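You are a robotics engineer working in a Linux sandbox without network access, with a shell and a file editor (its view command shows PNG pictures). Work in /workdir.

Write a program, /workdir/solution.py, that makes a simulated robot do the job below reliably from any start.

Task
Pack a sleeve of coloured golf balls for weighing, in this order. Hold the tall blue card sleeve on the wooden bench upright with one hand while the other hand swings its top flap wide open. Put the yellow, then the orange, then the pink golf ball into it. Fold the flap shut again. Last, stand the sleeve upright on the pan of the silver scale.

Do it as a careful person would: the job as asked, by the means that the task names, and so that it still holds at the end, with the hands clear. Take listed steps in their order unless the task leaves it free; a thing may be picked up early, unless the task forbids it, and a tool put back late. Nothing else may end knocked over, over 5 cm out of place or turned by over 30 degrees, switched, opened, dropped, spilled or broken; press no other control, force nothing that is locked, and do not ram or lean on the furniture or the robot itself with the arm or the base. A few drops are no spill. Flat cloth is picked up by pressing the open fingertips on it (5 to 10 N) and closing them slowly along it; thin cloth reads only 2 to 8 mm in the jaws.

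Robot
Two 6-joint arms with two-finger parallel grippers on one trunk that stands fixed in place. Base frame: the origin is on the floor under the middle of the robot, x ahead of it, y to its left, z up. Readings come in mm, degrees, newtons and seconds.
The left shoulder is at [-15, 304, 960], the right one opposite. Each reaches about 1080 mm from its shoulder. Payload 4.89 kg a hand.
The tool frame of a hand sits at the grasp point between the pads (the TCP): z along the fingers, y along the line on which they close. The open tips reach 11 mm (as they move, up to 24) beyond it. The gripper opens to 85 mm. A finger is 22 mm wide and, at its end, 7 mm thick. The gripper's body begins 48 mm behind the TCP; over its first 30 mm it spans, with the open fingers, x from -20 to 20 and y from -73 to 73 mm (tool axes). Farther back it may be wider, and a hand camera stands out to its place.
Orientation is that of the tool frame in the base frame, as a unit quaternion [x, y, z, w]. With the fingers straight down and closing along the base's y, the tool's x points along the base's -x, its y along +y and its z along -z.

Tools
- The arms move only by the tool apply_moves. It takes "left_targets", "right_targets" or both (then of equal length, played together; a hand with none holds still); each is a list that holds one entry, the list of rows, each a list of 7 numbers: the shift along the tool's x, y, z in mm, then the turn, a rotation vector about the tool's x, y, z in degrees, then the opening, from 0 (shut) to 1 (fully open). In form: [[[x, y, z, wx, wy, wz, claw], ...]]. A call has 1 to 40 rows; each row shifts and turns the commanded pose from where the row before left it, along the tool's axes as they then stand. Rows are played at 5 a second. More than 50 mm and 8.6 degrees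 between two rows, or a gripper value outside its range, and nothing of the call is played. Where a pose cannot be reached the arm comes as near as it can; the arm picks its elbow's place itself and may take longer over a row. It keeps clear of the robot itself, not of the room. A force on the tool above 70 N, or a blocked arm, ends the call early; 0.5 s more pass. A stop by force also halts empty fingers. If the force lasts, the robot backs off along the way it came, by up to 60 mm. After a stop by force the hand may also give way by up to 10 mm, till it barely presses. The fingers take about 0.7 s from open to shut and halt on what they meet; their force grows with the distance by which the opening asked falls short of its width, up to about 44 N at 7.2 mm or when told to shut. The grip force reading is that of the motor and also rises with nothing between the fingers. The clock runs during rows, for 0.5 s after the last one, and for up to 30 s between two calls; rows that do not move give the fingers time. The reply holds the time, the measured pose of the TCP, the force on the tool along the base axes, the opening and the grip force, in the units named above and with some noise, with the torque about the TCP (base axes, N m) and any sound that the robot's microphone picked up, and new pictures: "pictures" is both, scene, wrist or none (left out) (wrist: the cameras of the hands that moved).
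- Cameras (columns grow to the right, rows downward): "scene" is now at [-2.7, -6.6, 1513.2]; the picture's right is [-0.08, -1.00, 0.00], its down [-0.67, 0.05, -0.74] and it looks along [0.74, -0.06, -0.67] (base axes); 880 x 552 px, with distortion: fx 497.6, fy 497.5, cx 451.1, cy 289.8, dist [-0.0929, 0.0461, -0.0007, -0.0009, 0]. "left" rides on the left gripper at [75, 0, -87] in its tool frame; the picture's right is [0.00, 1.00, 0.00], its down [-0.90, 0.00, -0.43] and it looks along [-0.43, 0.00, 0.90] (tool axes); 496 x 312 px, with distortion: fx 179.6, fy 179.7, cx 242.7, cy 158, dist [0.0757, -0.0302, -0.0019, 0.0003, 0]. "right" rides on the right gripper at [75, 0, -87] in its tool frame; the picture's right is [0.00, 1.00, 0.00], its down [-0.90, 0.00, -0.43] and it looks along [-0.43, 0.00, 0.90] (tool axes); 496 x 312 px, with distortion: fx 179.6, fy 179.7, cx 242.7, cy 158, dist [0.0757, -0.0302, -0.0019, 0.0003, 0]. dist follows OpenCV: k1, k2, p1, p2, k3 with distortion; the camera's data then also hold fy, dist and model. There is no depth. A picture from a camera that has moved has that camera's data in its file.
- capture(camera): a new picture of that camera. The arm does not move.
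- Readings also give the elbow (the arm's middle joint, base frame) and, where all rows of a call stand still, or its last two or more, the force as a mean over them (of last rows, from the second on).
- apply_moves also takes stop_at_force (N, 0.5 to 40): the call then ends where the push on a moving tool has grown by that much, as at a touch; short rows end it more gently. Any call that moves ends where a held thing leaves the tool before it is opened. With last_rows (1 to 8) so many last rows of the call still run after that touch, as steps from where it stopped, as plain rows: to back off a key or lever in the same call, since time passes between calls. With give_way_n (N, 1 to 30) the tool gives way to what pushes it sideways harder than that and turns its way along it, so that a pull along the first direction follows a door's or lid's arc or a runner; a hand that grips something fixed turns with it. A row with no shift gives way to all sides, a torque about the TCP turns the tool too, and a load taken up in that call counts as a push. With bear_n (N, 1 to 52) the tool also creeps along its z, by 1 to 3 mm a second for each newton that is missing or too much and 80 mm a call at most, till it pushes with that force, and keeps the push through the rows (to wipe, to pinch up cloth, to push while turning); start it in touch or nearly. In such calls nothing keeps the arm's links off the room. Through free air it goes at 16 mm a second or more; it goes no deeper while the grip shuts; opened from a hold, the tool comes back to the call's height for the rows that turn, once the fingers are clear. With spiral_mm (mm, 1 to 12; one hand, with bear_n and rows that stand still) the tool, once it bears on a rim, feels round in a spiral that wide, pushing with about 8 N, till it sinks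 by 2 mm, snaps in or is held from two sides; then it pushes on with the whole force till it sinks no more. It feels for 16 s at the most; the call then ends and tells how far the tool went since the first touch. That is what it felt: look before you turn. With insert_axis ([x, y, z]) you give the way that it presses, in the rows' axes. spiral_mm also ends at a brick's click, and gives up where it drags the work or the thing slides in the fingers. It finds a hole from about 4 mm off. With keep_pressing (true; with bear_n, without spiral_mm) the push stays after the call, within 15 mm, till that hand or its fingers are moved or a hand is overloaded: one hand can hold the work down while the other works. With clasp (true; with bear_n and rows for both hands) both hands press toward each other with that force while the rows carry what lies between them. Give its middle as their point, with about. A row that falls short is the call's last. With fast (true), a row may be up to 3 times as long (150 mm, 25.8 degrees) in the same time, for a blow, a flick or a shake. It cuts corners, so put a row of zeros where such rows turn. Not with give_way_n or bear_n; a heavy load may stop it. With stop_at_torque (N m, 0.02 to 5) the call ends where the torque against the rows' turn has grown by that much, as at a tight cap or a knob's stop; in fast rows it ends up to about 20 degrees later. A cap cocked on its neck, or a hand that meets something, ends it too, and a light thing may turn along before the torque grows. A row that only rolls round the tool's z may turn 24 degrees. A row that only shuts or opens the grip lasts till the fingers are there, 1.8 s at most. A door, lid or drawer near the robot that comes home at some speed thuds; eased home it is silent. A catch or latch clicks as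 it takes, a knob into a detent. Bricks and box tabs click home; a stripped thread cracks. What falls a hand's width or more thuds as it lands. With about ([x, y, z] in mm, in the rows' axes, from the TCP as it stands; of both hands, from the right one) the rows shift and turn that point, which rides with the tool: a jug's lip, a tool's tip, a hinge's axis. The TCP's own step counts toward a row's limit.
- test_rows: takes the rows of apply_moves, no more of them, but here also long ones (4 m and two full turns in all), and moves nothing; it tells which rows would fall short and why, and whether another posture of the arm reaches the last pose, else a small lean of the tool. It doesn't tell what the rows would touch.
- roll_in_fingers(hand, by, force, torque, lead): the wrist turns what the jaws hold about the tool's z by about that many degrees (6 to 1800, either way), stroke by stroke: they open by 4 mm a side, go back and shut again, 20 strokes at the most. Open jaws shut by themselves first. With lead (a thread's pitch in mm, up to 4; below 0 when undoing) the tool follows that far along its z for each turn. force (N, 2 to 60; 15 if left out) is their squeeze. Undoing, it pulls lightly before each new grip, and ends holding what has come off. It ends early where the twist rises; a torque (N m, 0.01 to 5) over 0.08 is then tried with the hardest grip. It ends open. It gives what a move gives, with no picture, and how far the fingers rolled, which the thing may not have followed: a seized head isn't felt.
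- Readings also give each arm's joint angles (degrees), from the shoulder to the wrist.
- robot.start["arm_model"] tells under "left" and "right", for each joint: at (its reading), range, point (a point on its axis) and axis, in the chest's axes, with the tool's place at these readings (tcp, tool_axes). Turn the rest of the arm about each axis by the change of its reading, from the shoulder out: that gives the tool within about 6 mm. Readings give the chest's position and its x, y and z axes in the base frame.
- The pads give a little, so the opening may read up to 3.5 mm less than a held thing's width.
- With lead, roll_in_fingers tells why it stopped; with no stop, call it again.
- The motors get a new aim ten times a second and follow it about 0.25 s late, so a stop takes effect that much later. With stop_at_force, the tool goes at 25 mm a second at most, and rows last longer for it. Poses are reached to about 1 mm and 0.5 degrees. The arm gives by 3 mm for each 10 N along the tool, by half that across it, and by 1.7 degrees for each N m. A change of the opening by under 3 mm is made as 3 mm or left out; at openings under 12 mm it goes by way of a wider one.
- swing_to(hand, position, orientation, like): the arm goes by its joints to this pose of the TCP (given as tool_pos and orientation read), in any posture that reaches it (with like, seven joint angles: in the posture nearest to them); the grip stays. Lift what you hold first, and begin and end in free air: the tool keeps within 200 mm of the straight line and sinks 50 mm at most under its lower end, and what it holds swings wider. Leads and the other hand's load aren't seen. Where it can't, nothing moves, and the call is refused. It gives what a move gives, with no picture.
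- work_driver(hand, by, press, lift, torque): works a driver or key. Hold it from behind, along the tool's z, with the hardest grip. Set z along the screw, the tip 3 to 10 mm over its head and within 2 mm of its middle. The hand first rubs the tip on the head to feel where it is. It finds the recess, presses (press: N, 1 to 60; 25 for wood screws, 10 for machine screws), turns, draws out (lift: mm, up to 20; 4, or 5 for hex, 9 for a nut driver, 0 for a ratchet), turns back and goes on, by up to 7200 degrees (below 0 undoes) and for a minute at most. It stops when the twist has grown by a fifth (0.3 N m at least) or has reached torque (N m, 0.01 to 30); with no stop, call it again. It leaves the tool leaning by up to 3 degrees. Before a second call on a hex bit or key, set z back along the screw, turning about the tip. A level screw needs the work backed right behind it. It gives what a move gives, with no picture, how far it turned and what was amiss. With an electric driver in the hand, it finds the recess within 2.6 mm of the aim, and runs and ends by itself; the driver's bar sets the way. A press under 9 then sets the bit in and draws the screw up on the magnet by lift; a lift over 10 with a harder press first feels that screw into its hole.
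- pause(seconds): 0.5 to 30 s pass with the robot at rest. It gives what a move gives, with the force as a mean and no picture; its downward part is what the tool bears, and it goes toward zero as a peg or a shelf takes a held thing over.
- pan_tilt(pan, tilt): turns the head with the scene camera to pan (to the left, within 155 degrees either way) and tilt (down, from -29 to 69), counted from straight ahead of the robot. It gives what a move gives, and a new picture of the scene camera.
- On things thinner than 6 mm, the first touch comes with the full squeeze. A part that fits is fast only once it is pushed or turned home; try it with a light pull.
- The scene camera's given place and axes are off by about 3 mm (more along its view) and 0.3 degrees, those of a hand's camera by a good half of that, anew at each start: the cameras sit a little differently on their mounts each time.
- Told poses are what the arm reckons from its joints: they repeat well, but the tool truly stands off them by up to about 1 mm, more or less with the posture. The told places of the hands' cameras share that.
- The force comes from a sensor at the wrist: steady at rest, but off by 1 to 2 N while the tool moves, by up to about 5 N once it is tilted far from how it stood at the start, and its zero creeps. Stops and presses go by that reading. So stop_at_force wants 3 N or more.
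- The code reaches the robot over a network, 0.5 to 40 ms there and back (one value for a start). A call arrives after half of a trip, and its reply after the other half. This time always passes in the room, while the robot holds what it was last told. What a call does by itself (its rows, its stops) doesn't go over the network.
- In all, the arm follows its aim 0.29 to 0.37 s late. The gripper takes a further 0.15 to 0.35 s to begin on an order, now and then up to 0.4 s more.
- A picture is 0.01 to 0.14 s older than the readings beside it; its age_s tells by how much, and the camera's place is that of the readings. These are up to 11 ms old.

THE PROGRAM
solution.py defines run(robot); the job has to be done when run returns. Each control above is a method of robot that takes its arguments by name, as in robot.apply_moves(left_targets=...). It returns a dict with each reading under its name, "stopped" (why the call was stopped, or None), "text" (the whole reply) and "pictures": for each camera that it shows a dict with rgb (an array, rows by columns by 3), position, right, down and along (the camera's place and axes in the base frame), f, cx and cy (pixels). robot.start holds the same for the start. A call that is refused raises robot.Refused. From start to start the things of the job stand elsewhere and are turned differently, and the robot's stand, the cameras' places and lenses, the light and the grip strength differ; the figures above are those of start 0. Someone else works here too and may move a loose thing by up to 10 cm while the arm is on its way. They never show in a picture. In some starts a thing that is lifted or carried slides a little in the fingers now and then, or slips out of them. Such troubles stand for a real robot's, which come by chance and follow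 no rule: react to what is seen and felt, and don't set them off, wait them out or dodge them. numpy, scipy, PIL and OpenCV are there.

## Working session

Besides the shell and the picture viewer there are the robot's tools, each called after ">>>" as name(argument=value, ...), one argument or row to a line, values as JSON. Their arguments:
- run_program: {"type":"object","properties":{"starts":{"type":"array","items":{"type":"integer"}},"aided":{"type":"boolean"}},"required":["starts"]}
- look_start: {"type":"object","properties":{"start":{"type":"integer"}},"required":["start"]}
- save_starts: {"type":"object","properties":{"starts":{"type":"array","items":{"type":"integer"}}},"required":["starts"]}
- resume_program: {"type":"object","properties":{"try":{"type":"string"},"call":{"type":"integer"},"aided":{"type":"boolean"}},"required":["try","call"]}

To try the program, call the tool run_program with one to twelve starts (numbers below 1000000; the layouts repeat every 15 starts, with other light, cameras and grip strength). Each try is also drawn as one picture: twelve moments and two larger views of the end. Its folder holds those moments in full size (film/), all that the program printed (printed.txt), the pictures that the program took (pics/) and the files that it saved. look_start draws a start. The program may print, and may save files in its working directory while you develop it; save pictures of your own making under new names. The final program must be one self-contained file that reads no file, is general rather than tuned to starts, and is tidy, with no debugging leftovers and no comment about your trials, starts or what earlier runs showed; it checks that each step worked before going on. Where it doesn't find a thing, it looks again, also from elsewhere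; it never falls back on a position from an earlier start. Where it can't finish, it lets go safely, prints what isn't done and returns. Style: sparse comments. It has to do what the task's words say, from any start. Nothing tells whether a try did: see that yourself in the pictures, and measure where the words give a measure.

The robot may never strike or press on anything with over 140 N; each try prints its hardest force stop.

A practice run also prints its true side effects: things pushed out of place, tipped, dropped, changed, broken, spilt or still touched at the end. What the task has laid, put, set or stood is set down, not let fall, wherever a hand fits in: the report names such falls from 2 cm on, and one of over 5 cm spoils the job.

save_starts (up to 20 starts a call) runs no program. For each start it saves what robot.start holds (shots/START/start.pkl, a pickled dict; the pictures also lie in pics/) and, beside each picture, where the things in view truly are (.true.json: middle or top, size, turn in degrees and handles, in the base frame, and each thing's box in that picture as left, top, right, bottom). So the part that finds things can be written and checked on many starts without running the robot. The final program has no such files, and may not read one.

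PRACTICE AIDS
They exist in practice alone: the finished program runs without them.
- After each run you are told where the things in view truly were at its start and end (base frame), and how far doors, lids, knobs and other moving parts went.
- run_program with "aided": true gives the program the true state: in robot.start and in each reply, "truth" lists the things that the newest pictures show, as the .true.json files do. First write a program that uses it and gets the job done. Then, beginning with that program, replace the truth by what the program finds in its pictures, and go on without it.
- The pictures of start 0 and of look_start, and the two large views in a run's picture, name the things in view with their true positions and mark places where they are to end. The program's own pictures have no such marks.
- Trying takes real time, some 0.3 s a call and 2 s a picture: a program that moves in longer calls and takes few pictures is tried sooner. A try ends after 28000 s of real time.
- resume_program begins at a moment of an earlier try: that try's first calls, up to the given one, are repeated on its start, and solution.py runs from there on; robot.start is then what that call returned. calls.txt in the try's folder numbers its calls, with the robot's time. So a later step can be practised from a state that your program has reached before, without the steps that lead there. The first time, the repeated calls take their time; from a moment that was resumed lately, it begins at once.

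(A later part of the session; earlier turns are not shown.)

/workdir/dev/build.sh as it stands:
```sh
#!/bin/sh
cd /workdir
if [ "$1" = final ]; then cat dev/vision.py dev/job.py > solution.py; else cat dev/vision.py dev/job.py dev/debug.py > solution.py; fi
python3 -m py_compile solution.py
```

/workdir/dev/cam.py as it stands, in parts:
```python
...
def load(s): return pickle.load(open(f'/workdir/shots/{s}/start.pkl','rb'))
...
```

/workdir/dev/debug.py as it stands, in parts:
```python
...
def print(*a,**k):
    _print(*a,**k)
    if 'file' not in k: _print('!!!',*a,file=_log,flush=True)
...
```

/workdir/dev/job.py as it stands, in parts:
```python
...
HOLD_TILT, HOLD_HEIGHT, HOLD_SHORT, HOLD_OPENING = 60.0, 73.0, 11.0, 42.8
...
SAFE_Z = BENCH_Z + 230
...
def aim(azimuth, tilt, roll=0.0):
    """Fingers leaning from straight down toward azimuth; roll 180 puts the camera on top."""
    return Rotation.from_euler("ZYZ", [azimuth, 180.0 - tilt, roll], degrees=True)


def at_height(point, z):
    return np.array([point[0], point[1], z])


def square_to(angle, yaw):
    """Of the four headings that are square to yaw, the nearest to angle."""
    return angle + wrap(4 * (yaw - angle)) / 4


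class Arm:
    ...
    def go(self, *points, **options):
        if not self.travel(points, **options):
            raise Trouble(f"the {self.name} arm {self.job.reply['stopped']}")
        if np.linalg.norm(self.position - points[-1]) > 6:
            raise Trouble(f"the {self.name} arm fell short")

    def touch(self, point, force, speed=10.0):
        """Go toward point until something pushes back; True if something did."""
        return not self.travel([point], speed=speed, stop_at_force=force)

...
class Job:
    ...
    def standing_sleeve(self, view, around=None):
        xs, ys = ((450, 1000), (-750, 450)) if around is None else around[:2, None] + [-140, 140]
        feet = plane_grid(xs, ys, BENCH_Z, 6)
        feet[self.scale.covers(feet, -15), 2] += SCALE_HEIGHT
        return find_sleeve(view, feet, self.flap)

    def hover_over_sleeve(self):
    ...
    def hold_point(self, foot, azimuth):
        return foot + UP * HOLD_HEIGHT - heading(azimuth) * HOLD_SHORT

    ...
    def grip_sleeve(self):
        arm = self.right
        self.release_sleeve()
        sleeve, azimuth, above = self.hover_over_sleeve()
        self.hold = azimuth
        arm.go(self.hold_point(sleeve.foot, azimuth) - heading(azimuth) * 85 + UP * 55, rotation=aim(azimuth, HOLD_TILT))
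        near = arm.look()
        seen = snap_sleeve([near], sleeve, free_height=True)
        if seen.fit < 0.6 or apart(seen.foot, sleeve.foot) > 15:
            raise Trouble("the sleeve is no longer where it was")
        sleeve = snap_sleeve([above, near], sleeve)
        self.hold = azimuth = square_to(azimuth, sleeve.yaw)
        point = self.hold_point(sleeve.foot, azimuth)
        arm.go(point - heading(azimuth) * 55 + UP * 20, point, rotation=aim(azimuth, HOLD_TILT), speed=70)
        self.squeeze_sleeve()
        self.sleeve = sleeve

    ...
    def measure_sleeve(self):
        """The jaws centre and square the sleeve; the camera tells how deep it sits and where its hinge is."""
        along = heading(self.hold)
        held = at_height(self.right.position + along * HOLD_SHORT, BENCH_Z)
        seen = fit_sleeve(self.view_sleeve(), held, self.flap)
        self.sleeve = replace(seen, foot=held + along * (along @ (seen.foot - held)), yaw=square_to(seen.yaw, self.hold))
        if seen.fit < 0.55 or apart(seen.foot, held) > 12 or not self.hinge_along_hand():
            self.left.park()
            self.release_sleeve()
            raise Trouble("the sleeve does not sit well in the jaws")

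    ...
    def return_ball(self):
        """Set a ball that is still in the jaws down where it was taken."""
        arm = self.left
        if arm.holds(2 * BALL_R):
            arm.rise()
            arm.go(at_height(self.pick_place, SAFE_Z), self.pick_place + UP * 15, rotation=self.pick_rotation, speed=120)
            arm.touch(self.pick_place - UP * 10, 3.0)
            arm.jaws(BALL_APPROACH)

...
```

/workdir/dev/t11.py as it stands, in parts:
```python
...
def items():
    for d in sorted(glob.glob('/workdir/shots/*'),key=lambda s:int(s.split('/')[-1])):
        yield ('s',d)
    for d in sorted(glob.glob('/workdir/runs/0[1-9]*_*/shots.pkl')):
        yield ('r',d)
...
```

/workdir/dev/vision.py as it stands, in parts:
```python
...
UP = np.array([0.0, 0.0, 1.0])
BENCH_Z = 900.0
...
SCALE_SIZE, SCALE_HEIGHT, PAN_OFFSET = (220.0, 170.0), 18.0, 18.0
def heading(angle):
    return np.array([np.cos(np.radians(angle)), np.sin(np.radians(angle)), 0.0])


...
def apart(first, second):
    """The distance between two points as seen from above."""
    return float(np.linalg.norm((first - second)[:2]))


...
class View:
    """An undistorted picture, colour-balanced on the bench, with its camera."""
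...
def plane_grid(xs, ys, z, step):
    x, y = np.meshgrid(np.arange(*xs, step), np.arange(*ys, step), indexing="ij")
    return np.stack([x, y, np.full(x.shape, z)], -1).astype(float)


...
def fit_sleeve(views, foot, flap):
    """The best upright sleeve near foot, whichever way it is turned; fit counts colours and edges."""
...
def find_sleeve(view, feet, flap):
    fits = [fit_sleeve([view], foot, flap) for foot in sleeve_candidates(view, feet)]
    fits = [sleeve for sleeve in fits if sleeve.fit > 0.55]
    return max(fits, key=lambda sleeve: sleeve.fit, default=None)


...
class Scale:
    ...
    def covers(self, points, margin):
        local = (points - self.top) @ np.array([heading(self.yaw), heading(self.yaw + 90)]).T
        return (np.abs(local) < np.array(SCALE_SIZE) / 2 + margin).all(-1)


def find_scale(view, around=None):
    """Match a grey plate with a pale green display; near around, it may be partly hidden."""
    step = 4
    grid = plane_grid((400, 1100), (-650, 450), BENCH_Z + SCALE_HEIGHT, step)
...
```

View /tmp/a.png

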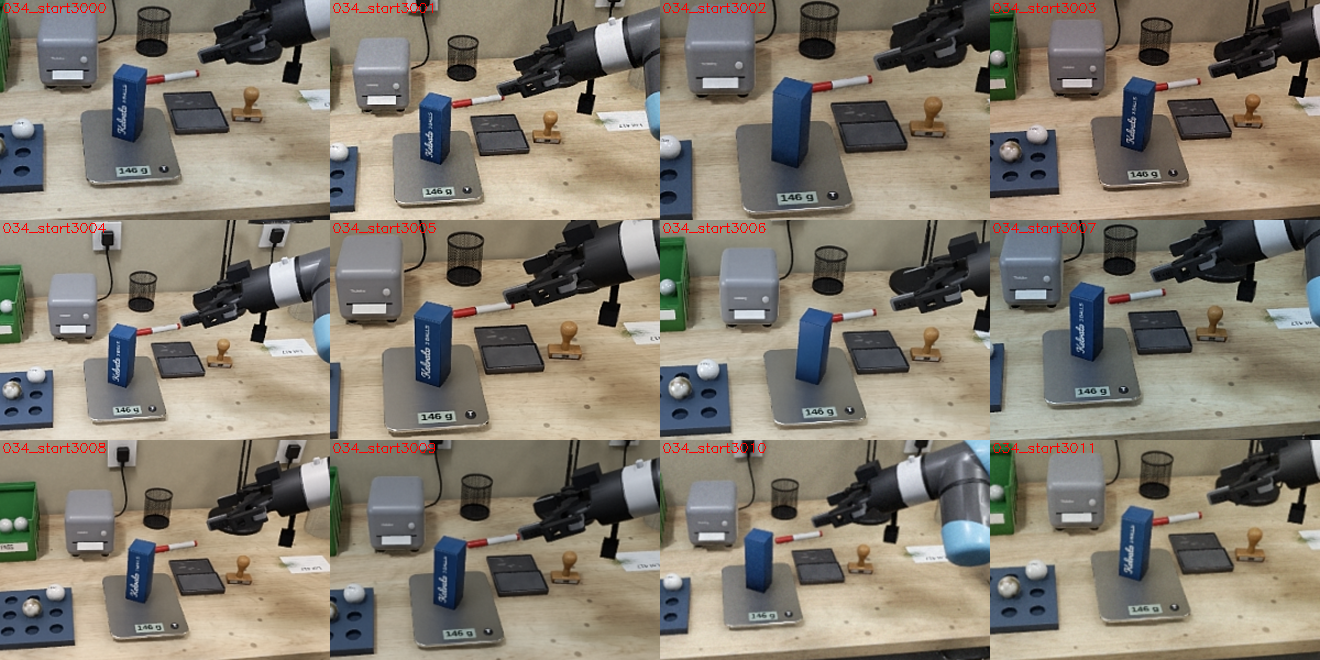

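```bash
cd /workdir; ls runs/034_start3011/pics | grep scene.png | tr '\n' ' '; cat runs/034_start3011/pics/147_scene.json | head -c 700; echo; cat > /tmp/g.py <<'E'
import sys,json,glob,numpy as np,cv2
V={'__name__':'__main__'}; exec(open('/workdir/dev/vision.py').read(),V)
globals().update({k:v for k,v in V.items() if not k.startswith('__')})
np.set_printoptions(precision=1,suppress=True)
d='/workdir/runs/034_start3011/pics/'
ims=[]
last=None
for f in sorted(glob.glob(d+'*scene.png'))[-9:]:
    j=f[:-4]+'.json'
    try: last=json.load(open(j))
    except Exception as e: pass
    p=dict(last); p['rgb']=cv2.imread(f)[...,::-1].copy()
    v=View(p); S=find_scale(v,np.array([740,-170,918.]))
    xs,ys=np.array([758,-170.])[:,None]+[-140,140]
    feet=plane_grid(xs,ys,BENCH_Z,6)
    if S: feet[S.covers(feet,-15),2]+=18
    s=find_sleeve(v,feet,0.0)
    print(f[-13:],S,None if S is None else S.pan,s)
    ims.append(cv2.resize(p['rgb'][150:330,400:640],None,fx=1.6,fy=1.6))
cv2.imwrite('/tmp/a.png',np.vstack([np.hstack(ims[i:i+3]) for i in (0,3,6)])[...,::-1])
E
python3 /tmp/g.py
```

```text
000_scene.png 002_scene.png 003_scene.png 004_scene.png 023_scene.png 055_scene.png 078_scene.png 079_scene.png 101_scene.png 102_scene.png 136_scene.png 140_scene.png 146_scene.png 147_scene.png 148_scene.png 159_scene.png 163_scene.png 168_scene.png 169_scene.png {"position": [-2.7, -7.3, 1513.3], "right": [-0.0872, -0.9962, 0.0], "down": [-0.6665, 0.0584, -0.7432], "along": [0.7404, -0.0648, -0.6691], "f": 442.2, "cx": 451.1, "cy": 289.8, "fy": 442.1, "dist": [-0.0929, 0.0461, -0.0007, -0.0009, 0], "model": "radial", "age_s": 0.031}
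136_scene.png Scale(top=array([ 752., -166.,  918.]), yaw=0.0) [ 770. -166.  918.] Sleeve(foot=array([ 650.7, -310.8,  900. ]), yaw=np.float64(-172.58533479411903), flap=0.0, fit=np.float64(0.8381795827289188))
140_scene.png Scale(top=array([ 752., -166.,  918.]), yaw=0.0) [ 770. -166.  918.] Sleeve(foot=array([ 839.1, -175.4,  918. ]), yaw=np.float64(-33.74313914746472), flap=0.0, fit=np.float64(0.7165391735052753))
146_scene.png Scale(top=array([ 752., -166.,  918.]), yaw=0.0) [ 770. -166.  918.] Sleeve(foot=array([ 783.7, -162.9,  918. ]), yaw=np.float64(60.17454959716545), flap=0.0, fit=np.float64(0.8777663984948583))
147_scene.png Scale(top=array([ 752., -166.,  918.]), yaw=0.0) [ 770. -166.  918.] Sleeve(foot=array([ 783.4, -162.9,  918. ]), yaw=np.float64(60.0249807605862), flap=0.0, fit=np.float64(0.8777592524628798))
148_scene.png Scale(top=array([ 752., -166.,  918.]), yaw=0.0) [ 770. -166.  918.] Sleeve(foot=array([ 783.5, -162.9,  918. ]), yaw=np.float64(60.28552360399226), flap=0.0, fit=np.float64(0.8789562151784908))
159_scene.png Scale(top=array([ 752., -166.,  918.]), yaw=0.0) [ 770. -166.  918.] Sleeve(foot=array([ 812.9, -169.1,  900. ]), yaw=np.float64(58.843510104449024), flap=0.0, fit=np.float64(0.7702064372639676))
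163_scene.png Scale(top=array([ 752., -166.,  918.]), yaw=0.0) [ 770. -166.  918.] Sleeve(foot=array([ 834.9, -174.4,  918. ]), yaw=np.float64(57.33313224702641), flap=0.0, fit=np.float64(0.6945057619962579))
168_scene.png Scale(top=array([ 752., -166.,  918.]), yaw=0.0) [ 770. -166.  918.] Sleeve(foot=array([ 782., -163.,  918.]), yaw=np.float64(60.07771337857062), flap=0.0, fit=np.float64(0.8774906730272171))
169_scene.png Scale(top=array([ 752., -166.,  918.]), yaw=0.0) [ 770. -166.  918.] Sleeve(foot=array([ 782.1, -163. ,  918. ]), yaw=np.float64(60.18025467890544), flap=0.0, fit=np.float64(0.8755250237532148))
```

View /tmp/a.png

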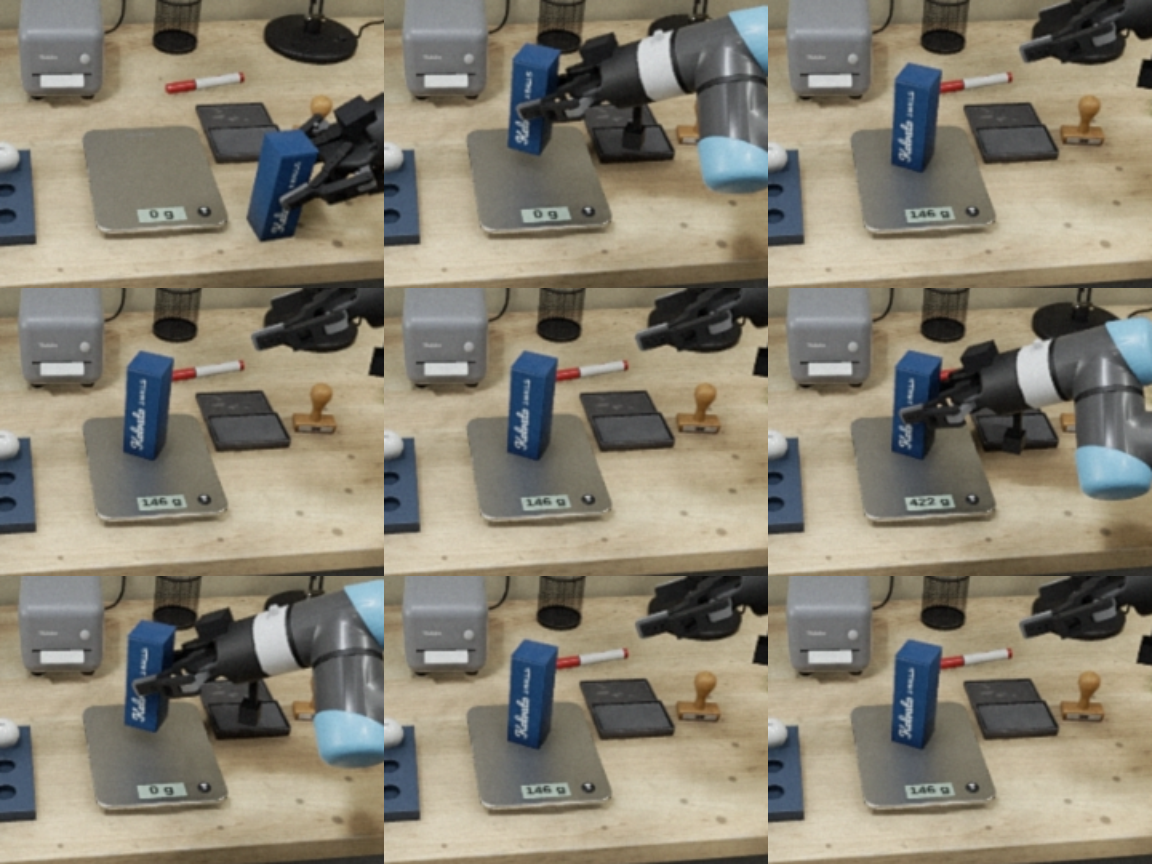

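```bash
cd /workdir; cp solution.py dev/solution_v3.py; python3 - <<'E'
p='/workdir/dev/vision.py'; s=open(p).read()
s=s.replace('''        return (np.abs(local) < np.array(SCALE_SIZE) / 2 + margin).all(-1)
''','''        return (np.abs(local) < np.array(SCALE_SIZE) / 2 + margin).all(-1)

    def level(self, points):
        """The height on which something at these points stands: the pan's or the bench's."""
        return BENCH_Z + SCALE_HEIGHT * self.covers(points, -15)
''')
open(p,'w').write(s)
p='/workdir/dev/job.py'; s=open(p).read()
s=s.replace('''        feet[self.scale.covers(feet, -15), 2] += SCALE_HEIGHT
        return find_sleeve(view, feet, self.flap)
''','''        feet[..., 2] = self.scale.level(feet)
        sleeve = find_sleeve(view, feet, self.flap)
        if sleeve is None or sleeve.foot[2] == self.scale.level(sleeve.foot):
            return sleeve
        ray, level = sleeve.foot - view.eye, self.scale.level(sleeve.foot)
        return fit_sleeve([view], at_height(view.eye + ray * (level - view.eye[2]) / ray[2], level), self.flap)
''')
s=s.replace('''        arm.go(self.hold_point(sleeve.foot, azimuth) - heading(azimuth) * 85 + UP * 55, rotation=aim(azimuth, HOLD_TILT))
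''','''        point = self.hold_point(sleeve.foot, azimuth)
        arm.go(point - heading(azimuth) * 85 + UP * 55, rotation=aim(azimuth, HOLD_TILT))
''')
s=s.replace('''        self.sleeve = replace(seen, foot=held + along * (along @ (seen.foot - held)), yaw=square_to(seen.yaw, self.hold))
''','''        depth = along @ (seen.foot - held)
        self.sleeve = replace(seen, foot=held + along * depth, yaw=square_to(seen.yaw, self.hold))
''')
s=s.replace('''            arm.go(at_height(self.pick_place, SAFE_Z), self.pick_place + UP * 15, rotation=self.pick_rotation, speed=120)
            arm.touch(self.pick_place - UP * 10, 3.0)
''','''            arm.go(at_height(place, SAFE_Z), place + UP * 15, rotation=self.pick_rotation, speed=120)
            arm.touch(place - UP * 10, 3.0)
''').replace('''        """Set a ball that is still in the jaws down where it was taken."""
        arm = self.left
''','''        """Set a ball that is still in the jaws down where it was taken."""
        arm, place = self.left, self.pick_place
''')
open(p,'w').write(s)
E
dev/build.sh final; diff solution.py dev/solution_v3.py
cat > dev/t13.py <<'E'
import sys,json,glob,numpy as np,cv2,types
from multiprocessing import Pool
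def load(f):
    m=types.ModuleType('m'+str(abs(hash(f)))); sys.modules[m.__name__]=m; exec(open(f).read(),m.__dict__); return m
OLD,NEW=load('/workdir/dev/solution_v3.py'),load('/workdir/solution.py')
np.set_printoptions(precision=0,suppress=True)
def one(f):
    p=json.load(open(f[:-4]+'.json')); p['rgb']=cv2.imread(f)[...,::-1].copy(); out=[]
    for M in (OLD,NEW):
        v=M.View(p); S=M.find_scale(v,np.array([740,-120,918.])); J=types.SimpleNamespace(scale=S,flap=0.0); e=[]
        for d in ((0,0),(2,3),(4,-2),(-3,1)):
            s=M.Job.standing_sleeve(J,v,S.pan+[*d,0]); e.append(None if s is None else (round(M.apart(s.foot,S.pan)),int(s.foot[2])))
        out.append(e)
    return f[14:],out
if __name__=='__main__':
    fs=['/workdir/runs/034_start3011/pics/147_scene.png']+[sorted(glob.glob(r+'/pics/*scene.png'))[-1] for r in sorted(glob.glob('/workdir/runs/034_*'))]
    with Pool(2) as P:
        for r in P.map(one,fs): print(r[0],'old',r[1][0],'new',r[1][1])
E
time python3 dev/t13.py
```

```text
418,421d417
<     def level(self, points):
<         """The height on which something at these points stands: the pan's or the bench's."""
<         return BENCH_Z + SCALE_HEIGHT * self.covers(points, -15)
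< 
623,628c619,620
<         feet[..., 2] = self.scale.level(feet)
<         sleeve = find_sleeve(view, feet, self.flap)
<         if sleeve is None or sleeve.foot[2] == self.scale.level(sleeve.foot):
<             return sleeve
<         ray, level = sleeve.foot - view.eye, self.scale.level(sleeve.foot)
<         return fit_sleeve([view], at_height(view.eye + ray * (level - view.eye[2]) / ray[2], level), self.flap)
---
>         feet[self.scale.covers(feet, -15), 2] += SCALE_HEIGHT
>         return find_sleeve(view, feet, self.flap)
664,665c656
<         point = self.hold_point(sleeve.foot, azimuth)
<         arm.go(point - heading(azimuth) * 85 + UP * 55, rotation=aim(azimuth, HOLD_TILT))
---
>         arm.go(self.hold_point(sleeve.foot, azimuth) - heading(azimuth) * 85 + UP * 55, rotation=aim(azimuth, HOLD_TILT))
761,762c752
<         depth = along @ (seen.foot - held)
<         self.sleeve = replace(seen, foot=held + along * depth, yaw=square_to(seen.yaw, self.hold))
---
>         self.sleeve = replace(seen, foot=held + along * (along @ (seen.foot - held)), yaw=square_to(seen.yaw, self.hold))
834c824
<         arm, place = self.left, self.pick_place
---
>         arm = self.left
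837,838c827,828
<             arm.go(at_height(place, SAFE_Z), place + UP * 15, rotation=self.pick_rotation, speed=120)
<             arm.touch(place - UP * 10, 3.0)
---
>             arm.go(at_height(self.pick_place, SAFE_Z), self.pick_place + UP * 15, rotation=self.pick_rotation, speed=120)
>             arm.touch(self.pick_place - UP * 10, 3.0)
034_start3011/pics/147_scene.png old [(40, 900), (14, 918), (14, 918), (14, 918)] new [(14, 918), (14, 918), (14, 918), (14, 918)]
034_start3000/pics/147_scene.png old [(11, 918), (11, 918), (11, 918), (11, 918)] new [(11, 918), (11, 918), (11, 918), (11, 918)]
034_start3001/pics/147_scene.png old [(8, 918), (8, 918), (8, 918), (8, 918)] new [(8, 918), (8, 918), (8, 918), (8, 918)]
034_start3002/pics/147_scene.png old [(3, 918), (4, 918), (3, 918), (3, 918)] new [(3, 918), (4, 918), (3, 918), (3, 918)]
034_start3003/pics/129_scene.png old [(7, 918), (7, 918), (7, 918), (7, 918)] new [(7, 918), (7, 918), (7, 918), (7, 918)]
034_start3004/pics/128_scene.png old [(2, 918), (2, 918), (2, 918), (2, 918)] new [(2, 918), (2, 918), (2, 918), (2, 918)]
034_start3005/pics/129_scene.png old [(3, 918), (3, 918), (3, 918), (3, 918)] new [(3, 918), (3, 918), (3, 918), (3, 918)]
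034_start3006/pics/147_scene.png old [(2, 918), (2, 918), (2, 918), (2, 918)] new [(2, 918), (2, 918), (2, 918), (2, 918)]
034_start3007/pics/129_scene.png old [(13, 918), (13, 918), (13, 918), (13, 918)] new [(13, 918), (13, 918), (13, 918), (13, 918)]
034_start3008/pics/131_scene.png old [(34, 900), (9, 918), (9, 918), (34, 900)] new [(9, 918), (9, 918), (9, 918), (9, 918)]
034_start3009/pics/130_scene.png old [(10, 918), (9, 918), (9, 918), (10, 918)] new [(10, 918), (9, 918), (9, 918), (10, 918)]
034_start3010/pics/146_scene.png old [(5, 918), (5, 918), (5, 918), (5, 918)] new [(5, 918), (5, 918), (5, 918), (5, 918)]
034_start3011/pics/169_scene.png old [(13, 918), (12, 918), (12, 918), (12, 918)] new [(13, 918), (12, 918), (12, 918), (12, 918)]
real	0m46.468s
user	1m26.875s
sys	0m0.359s
```

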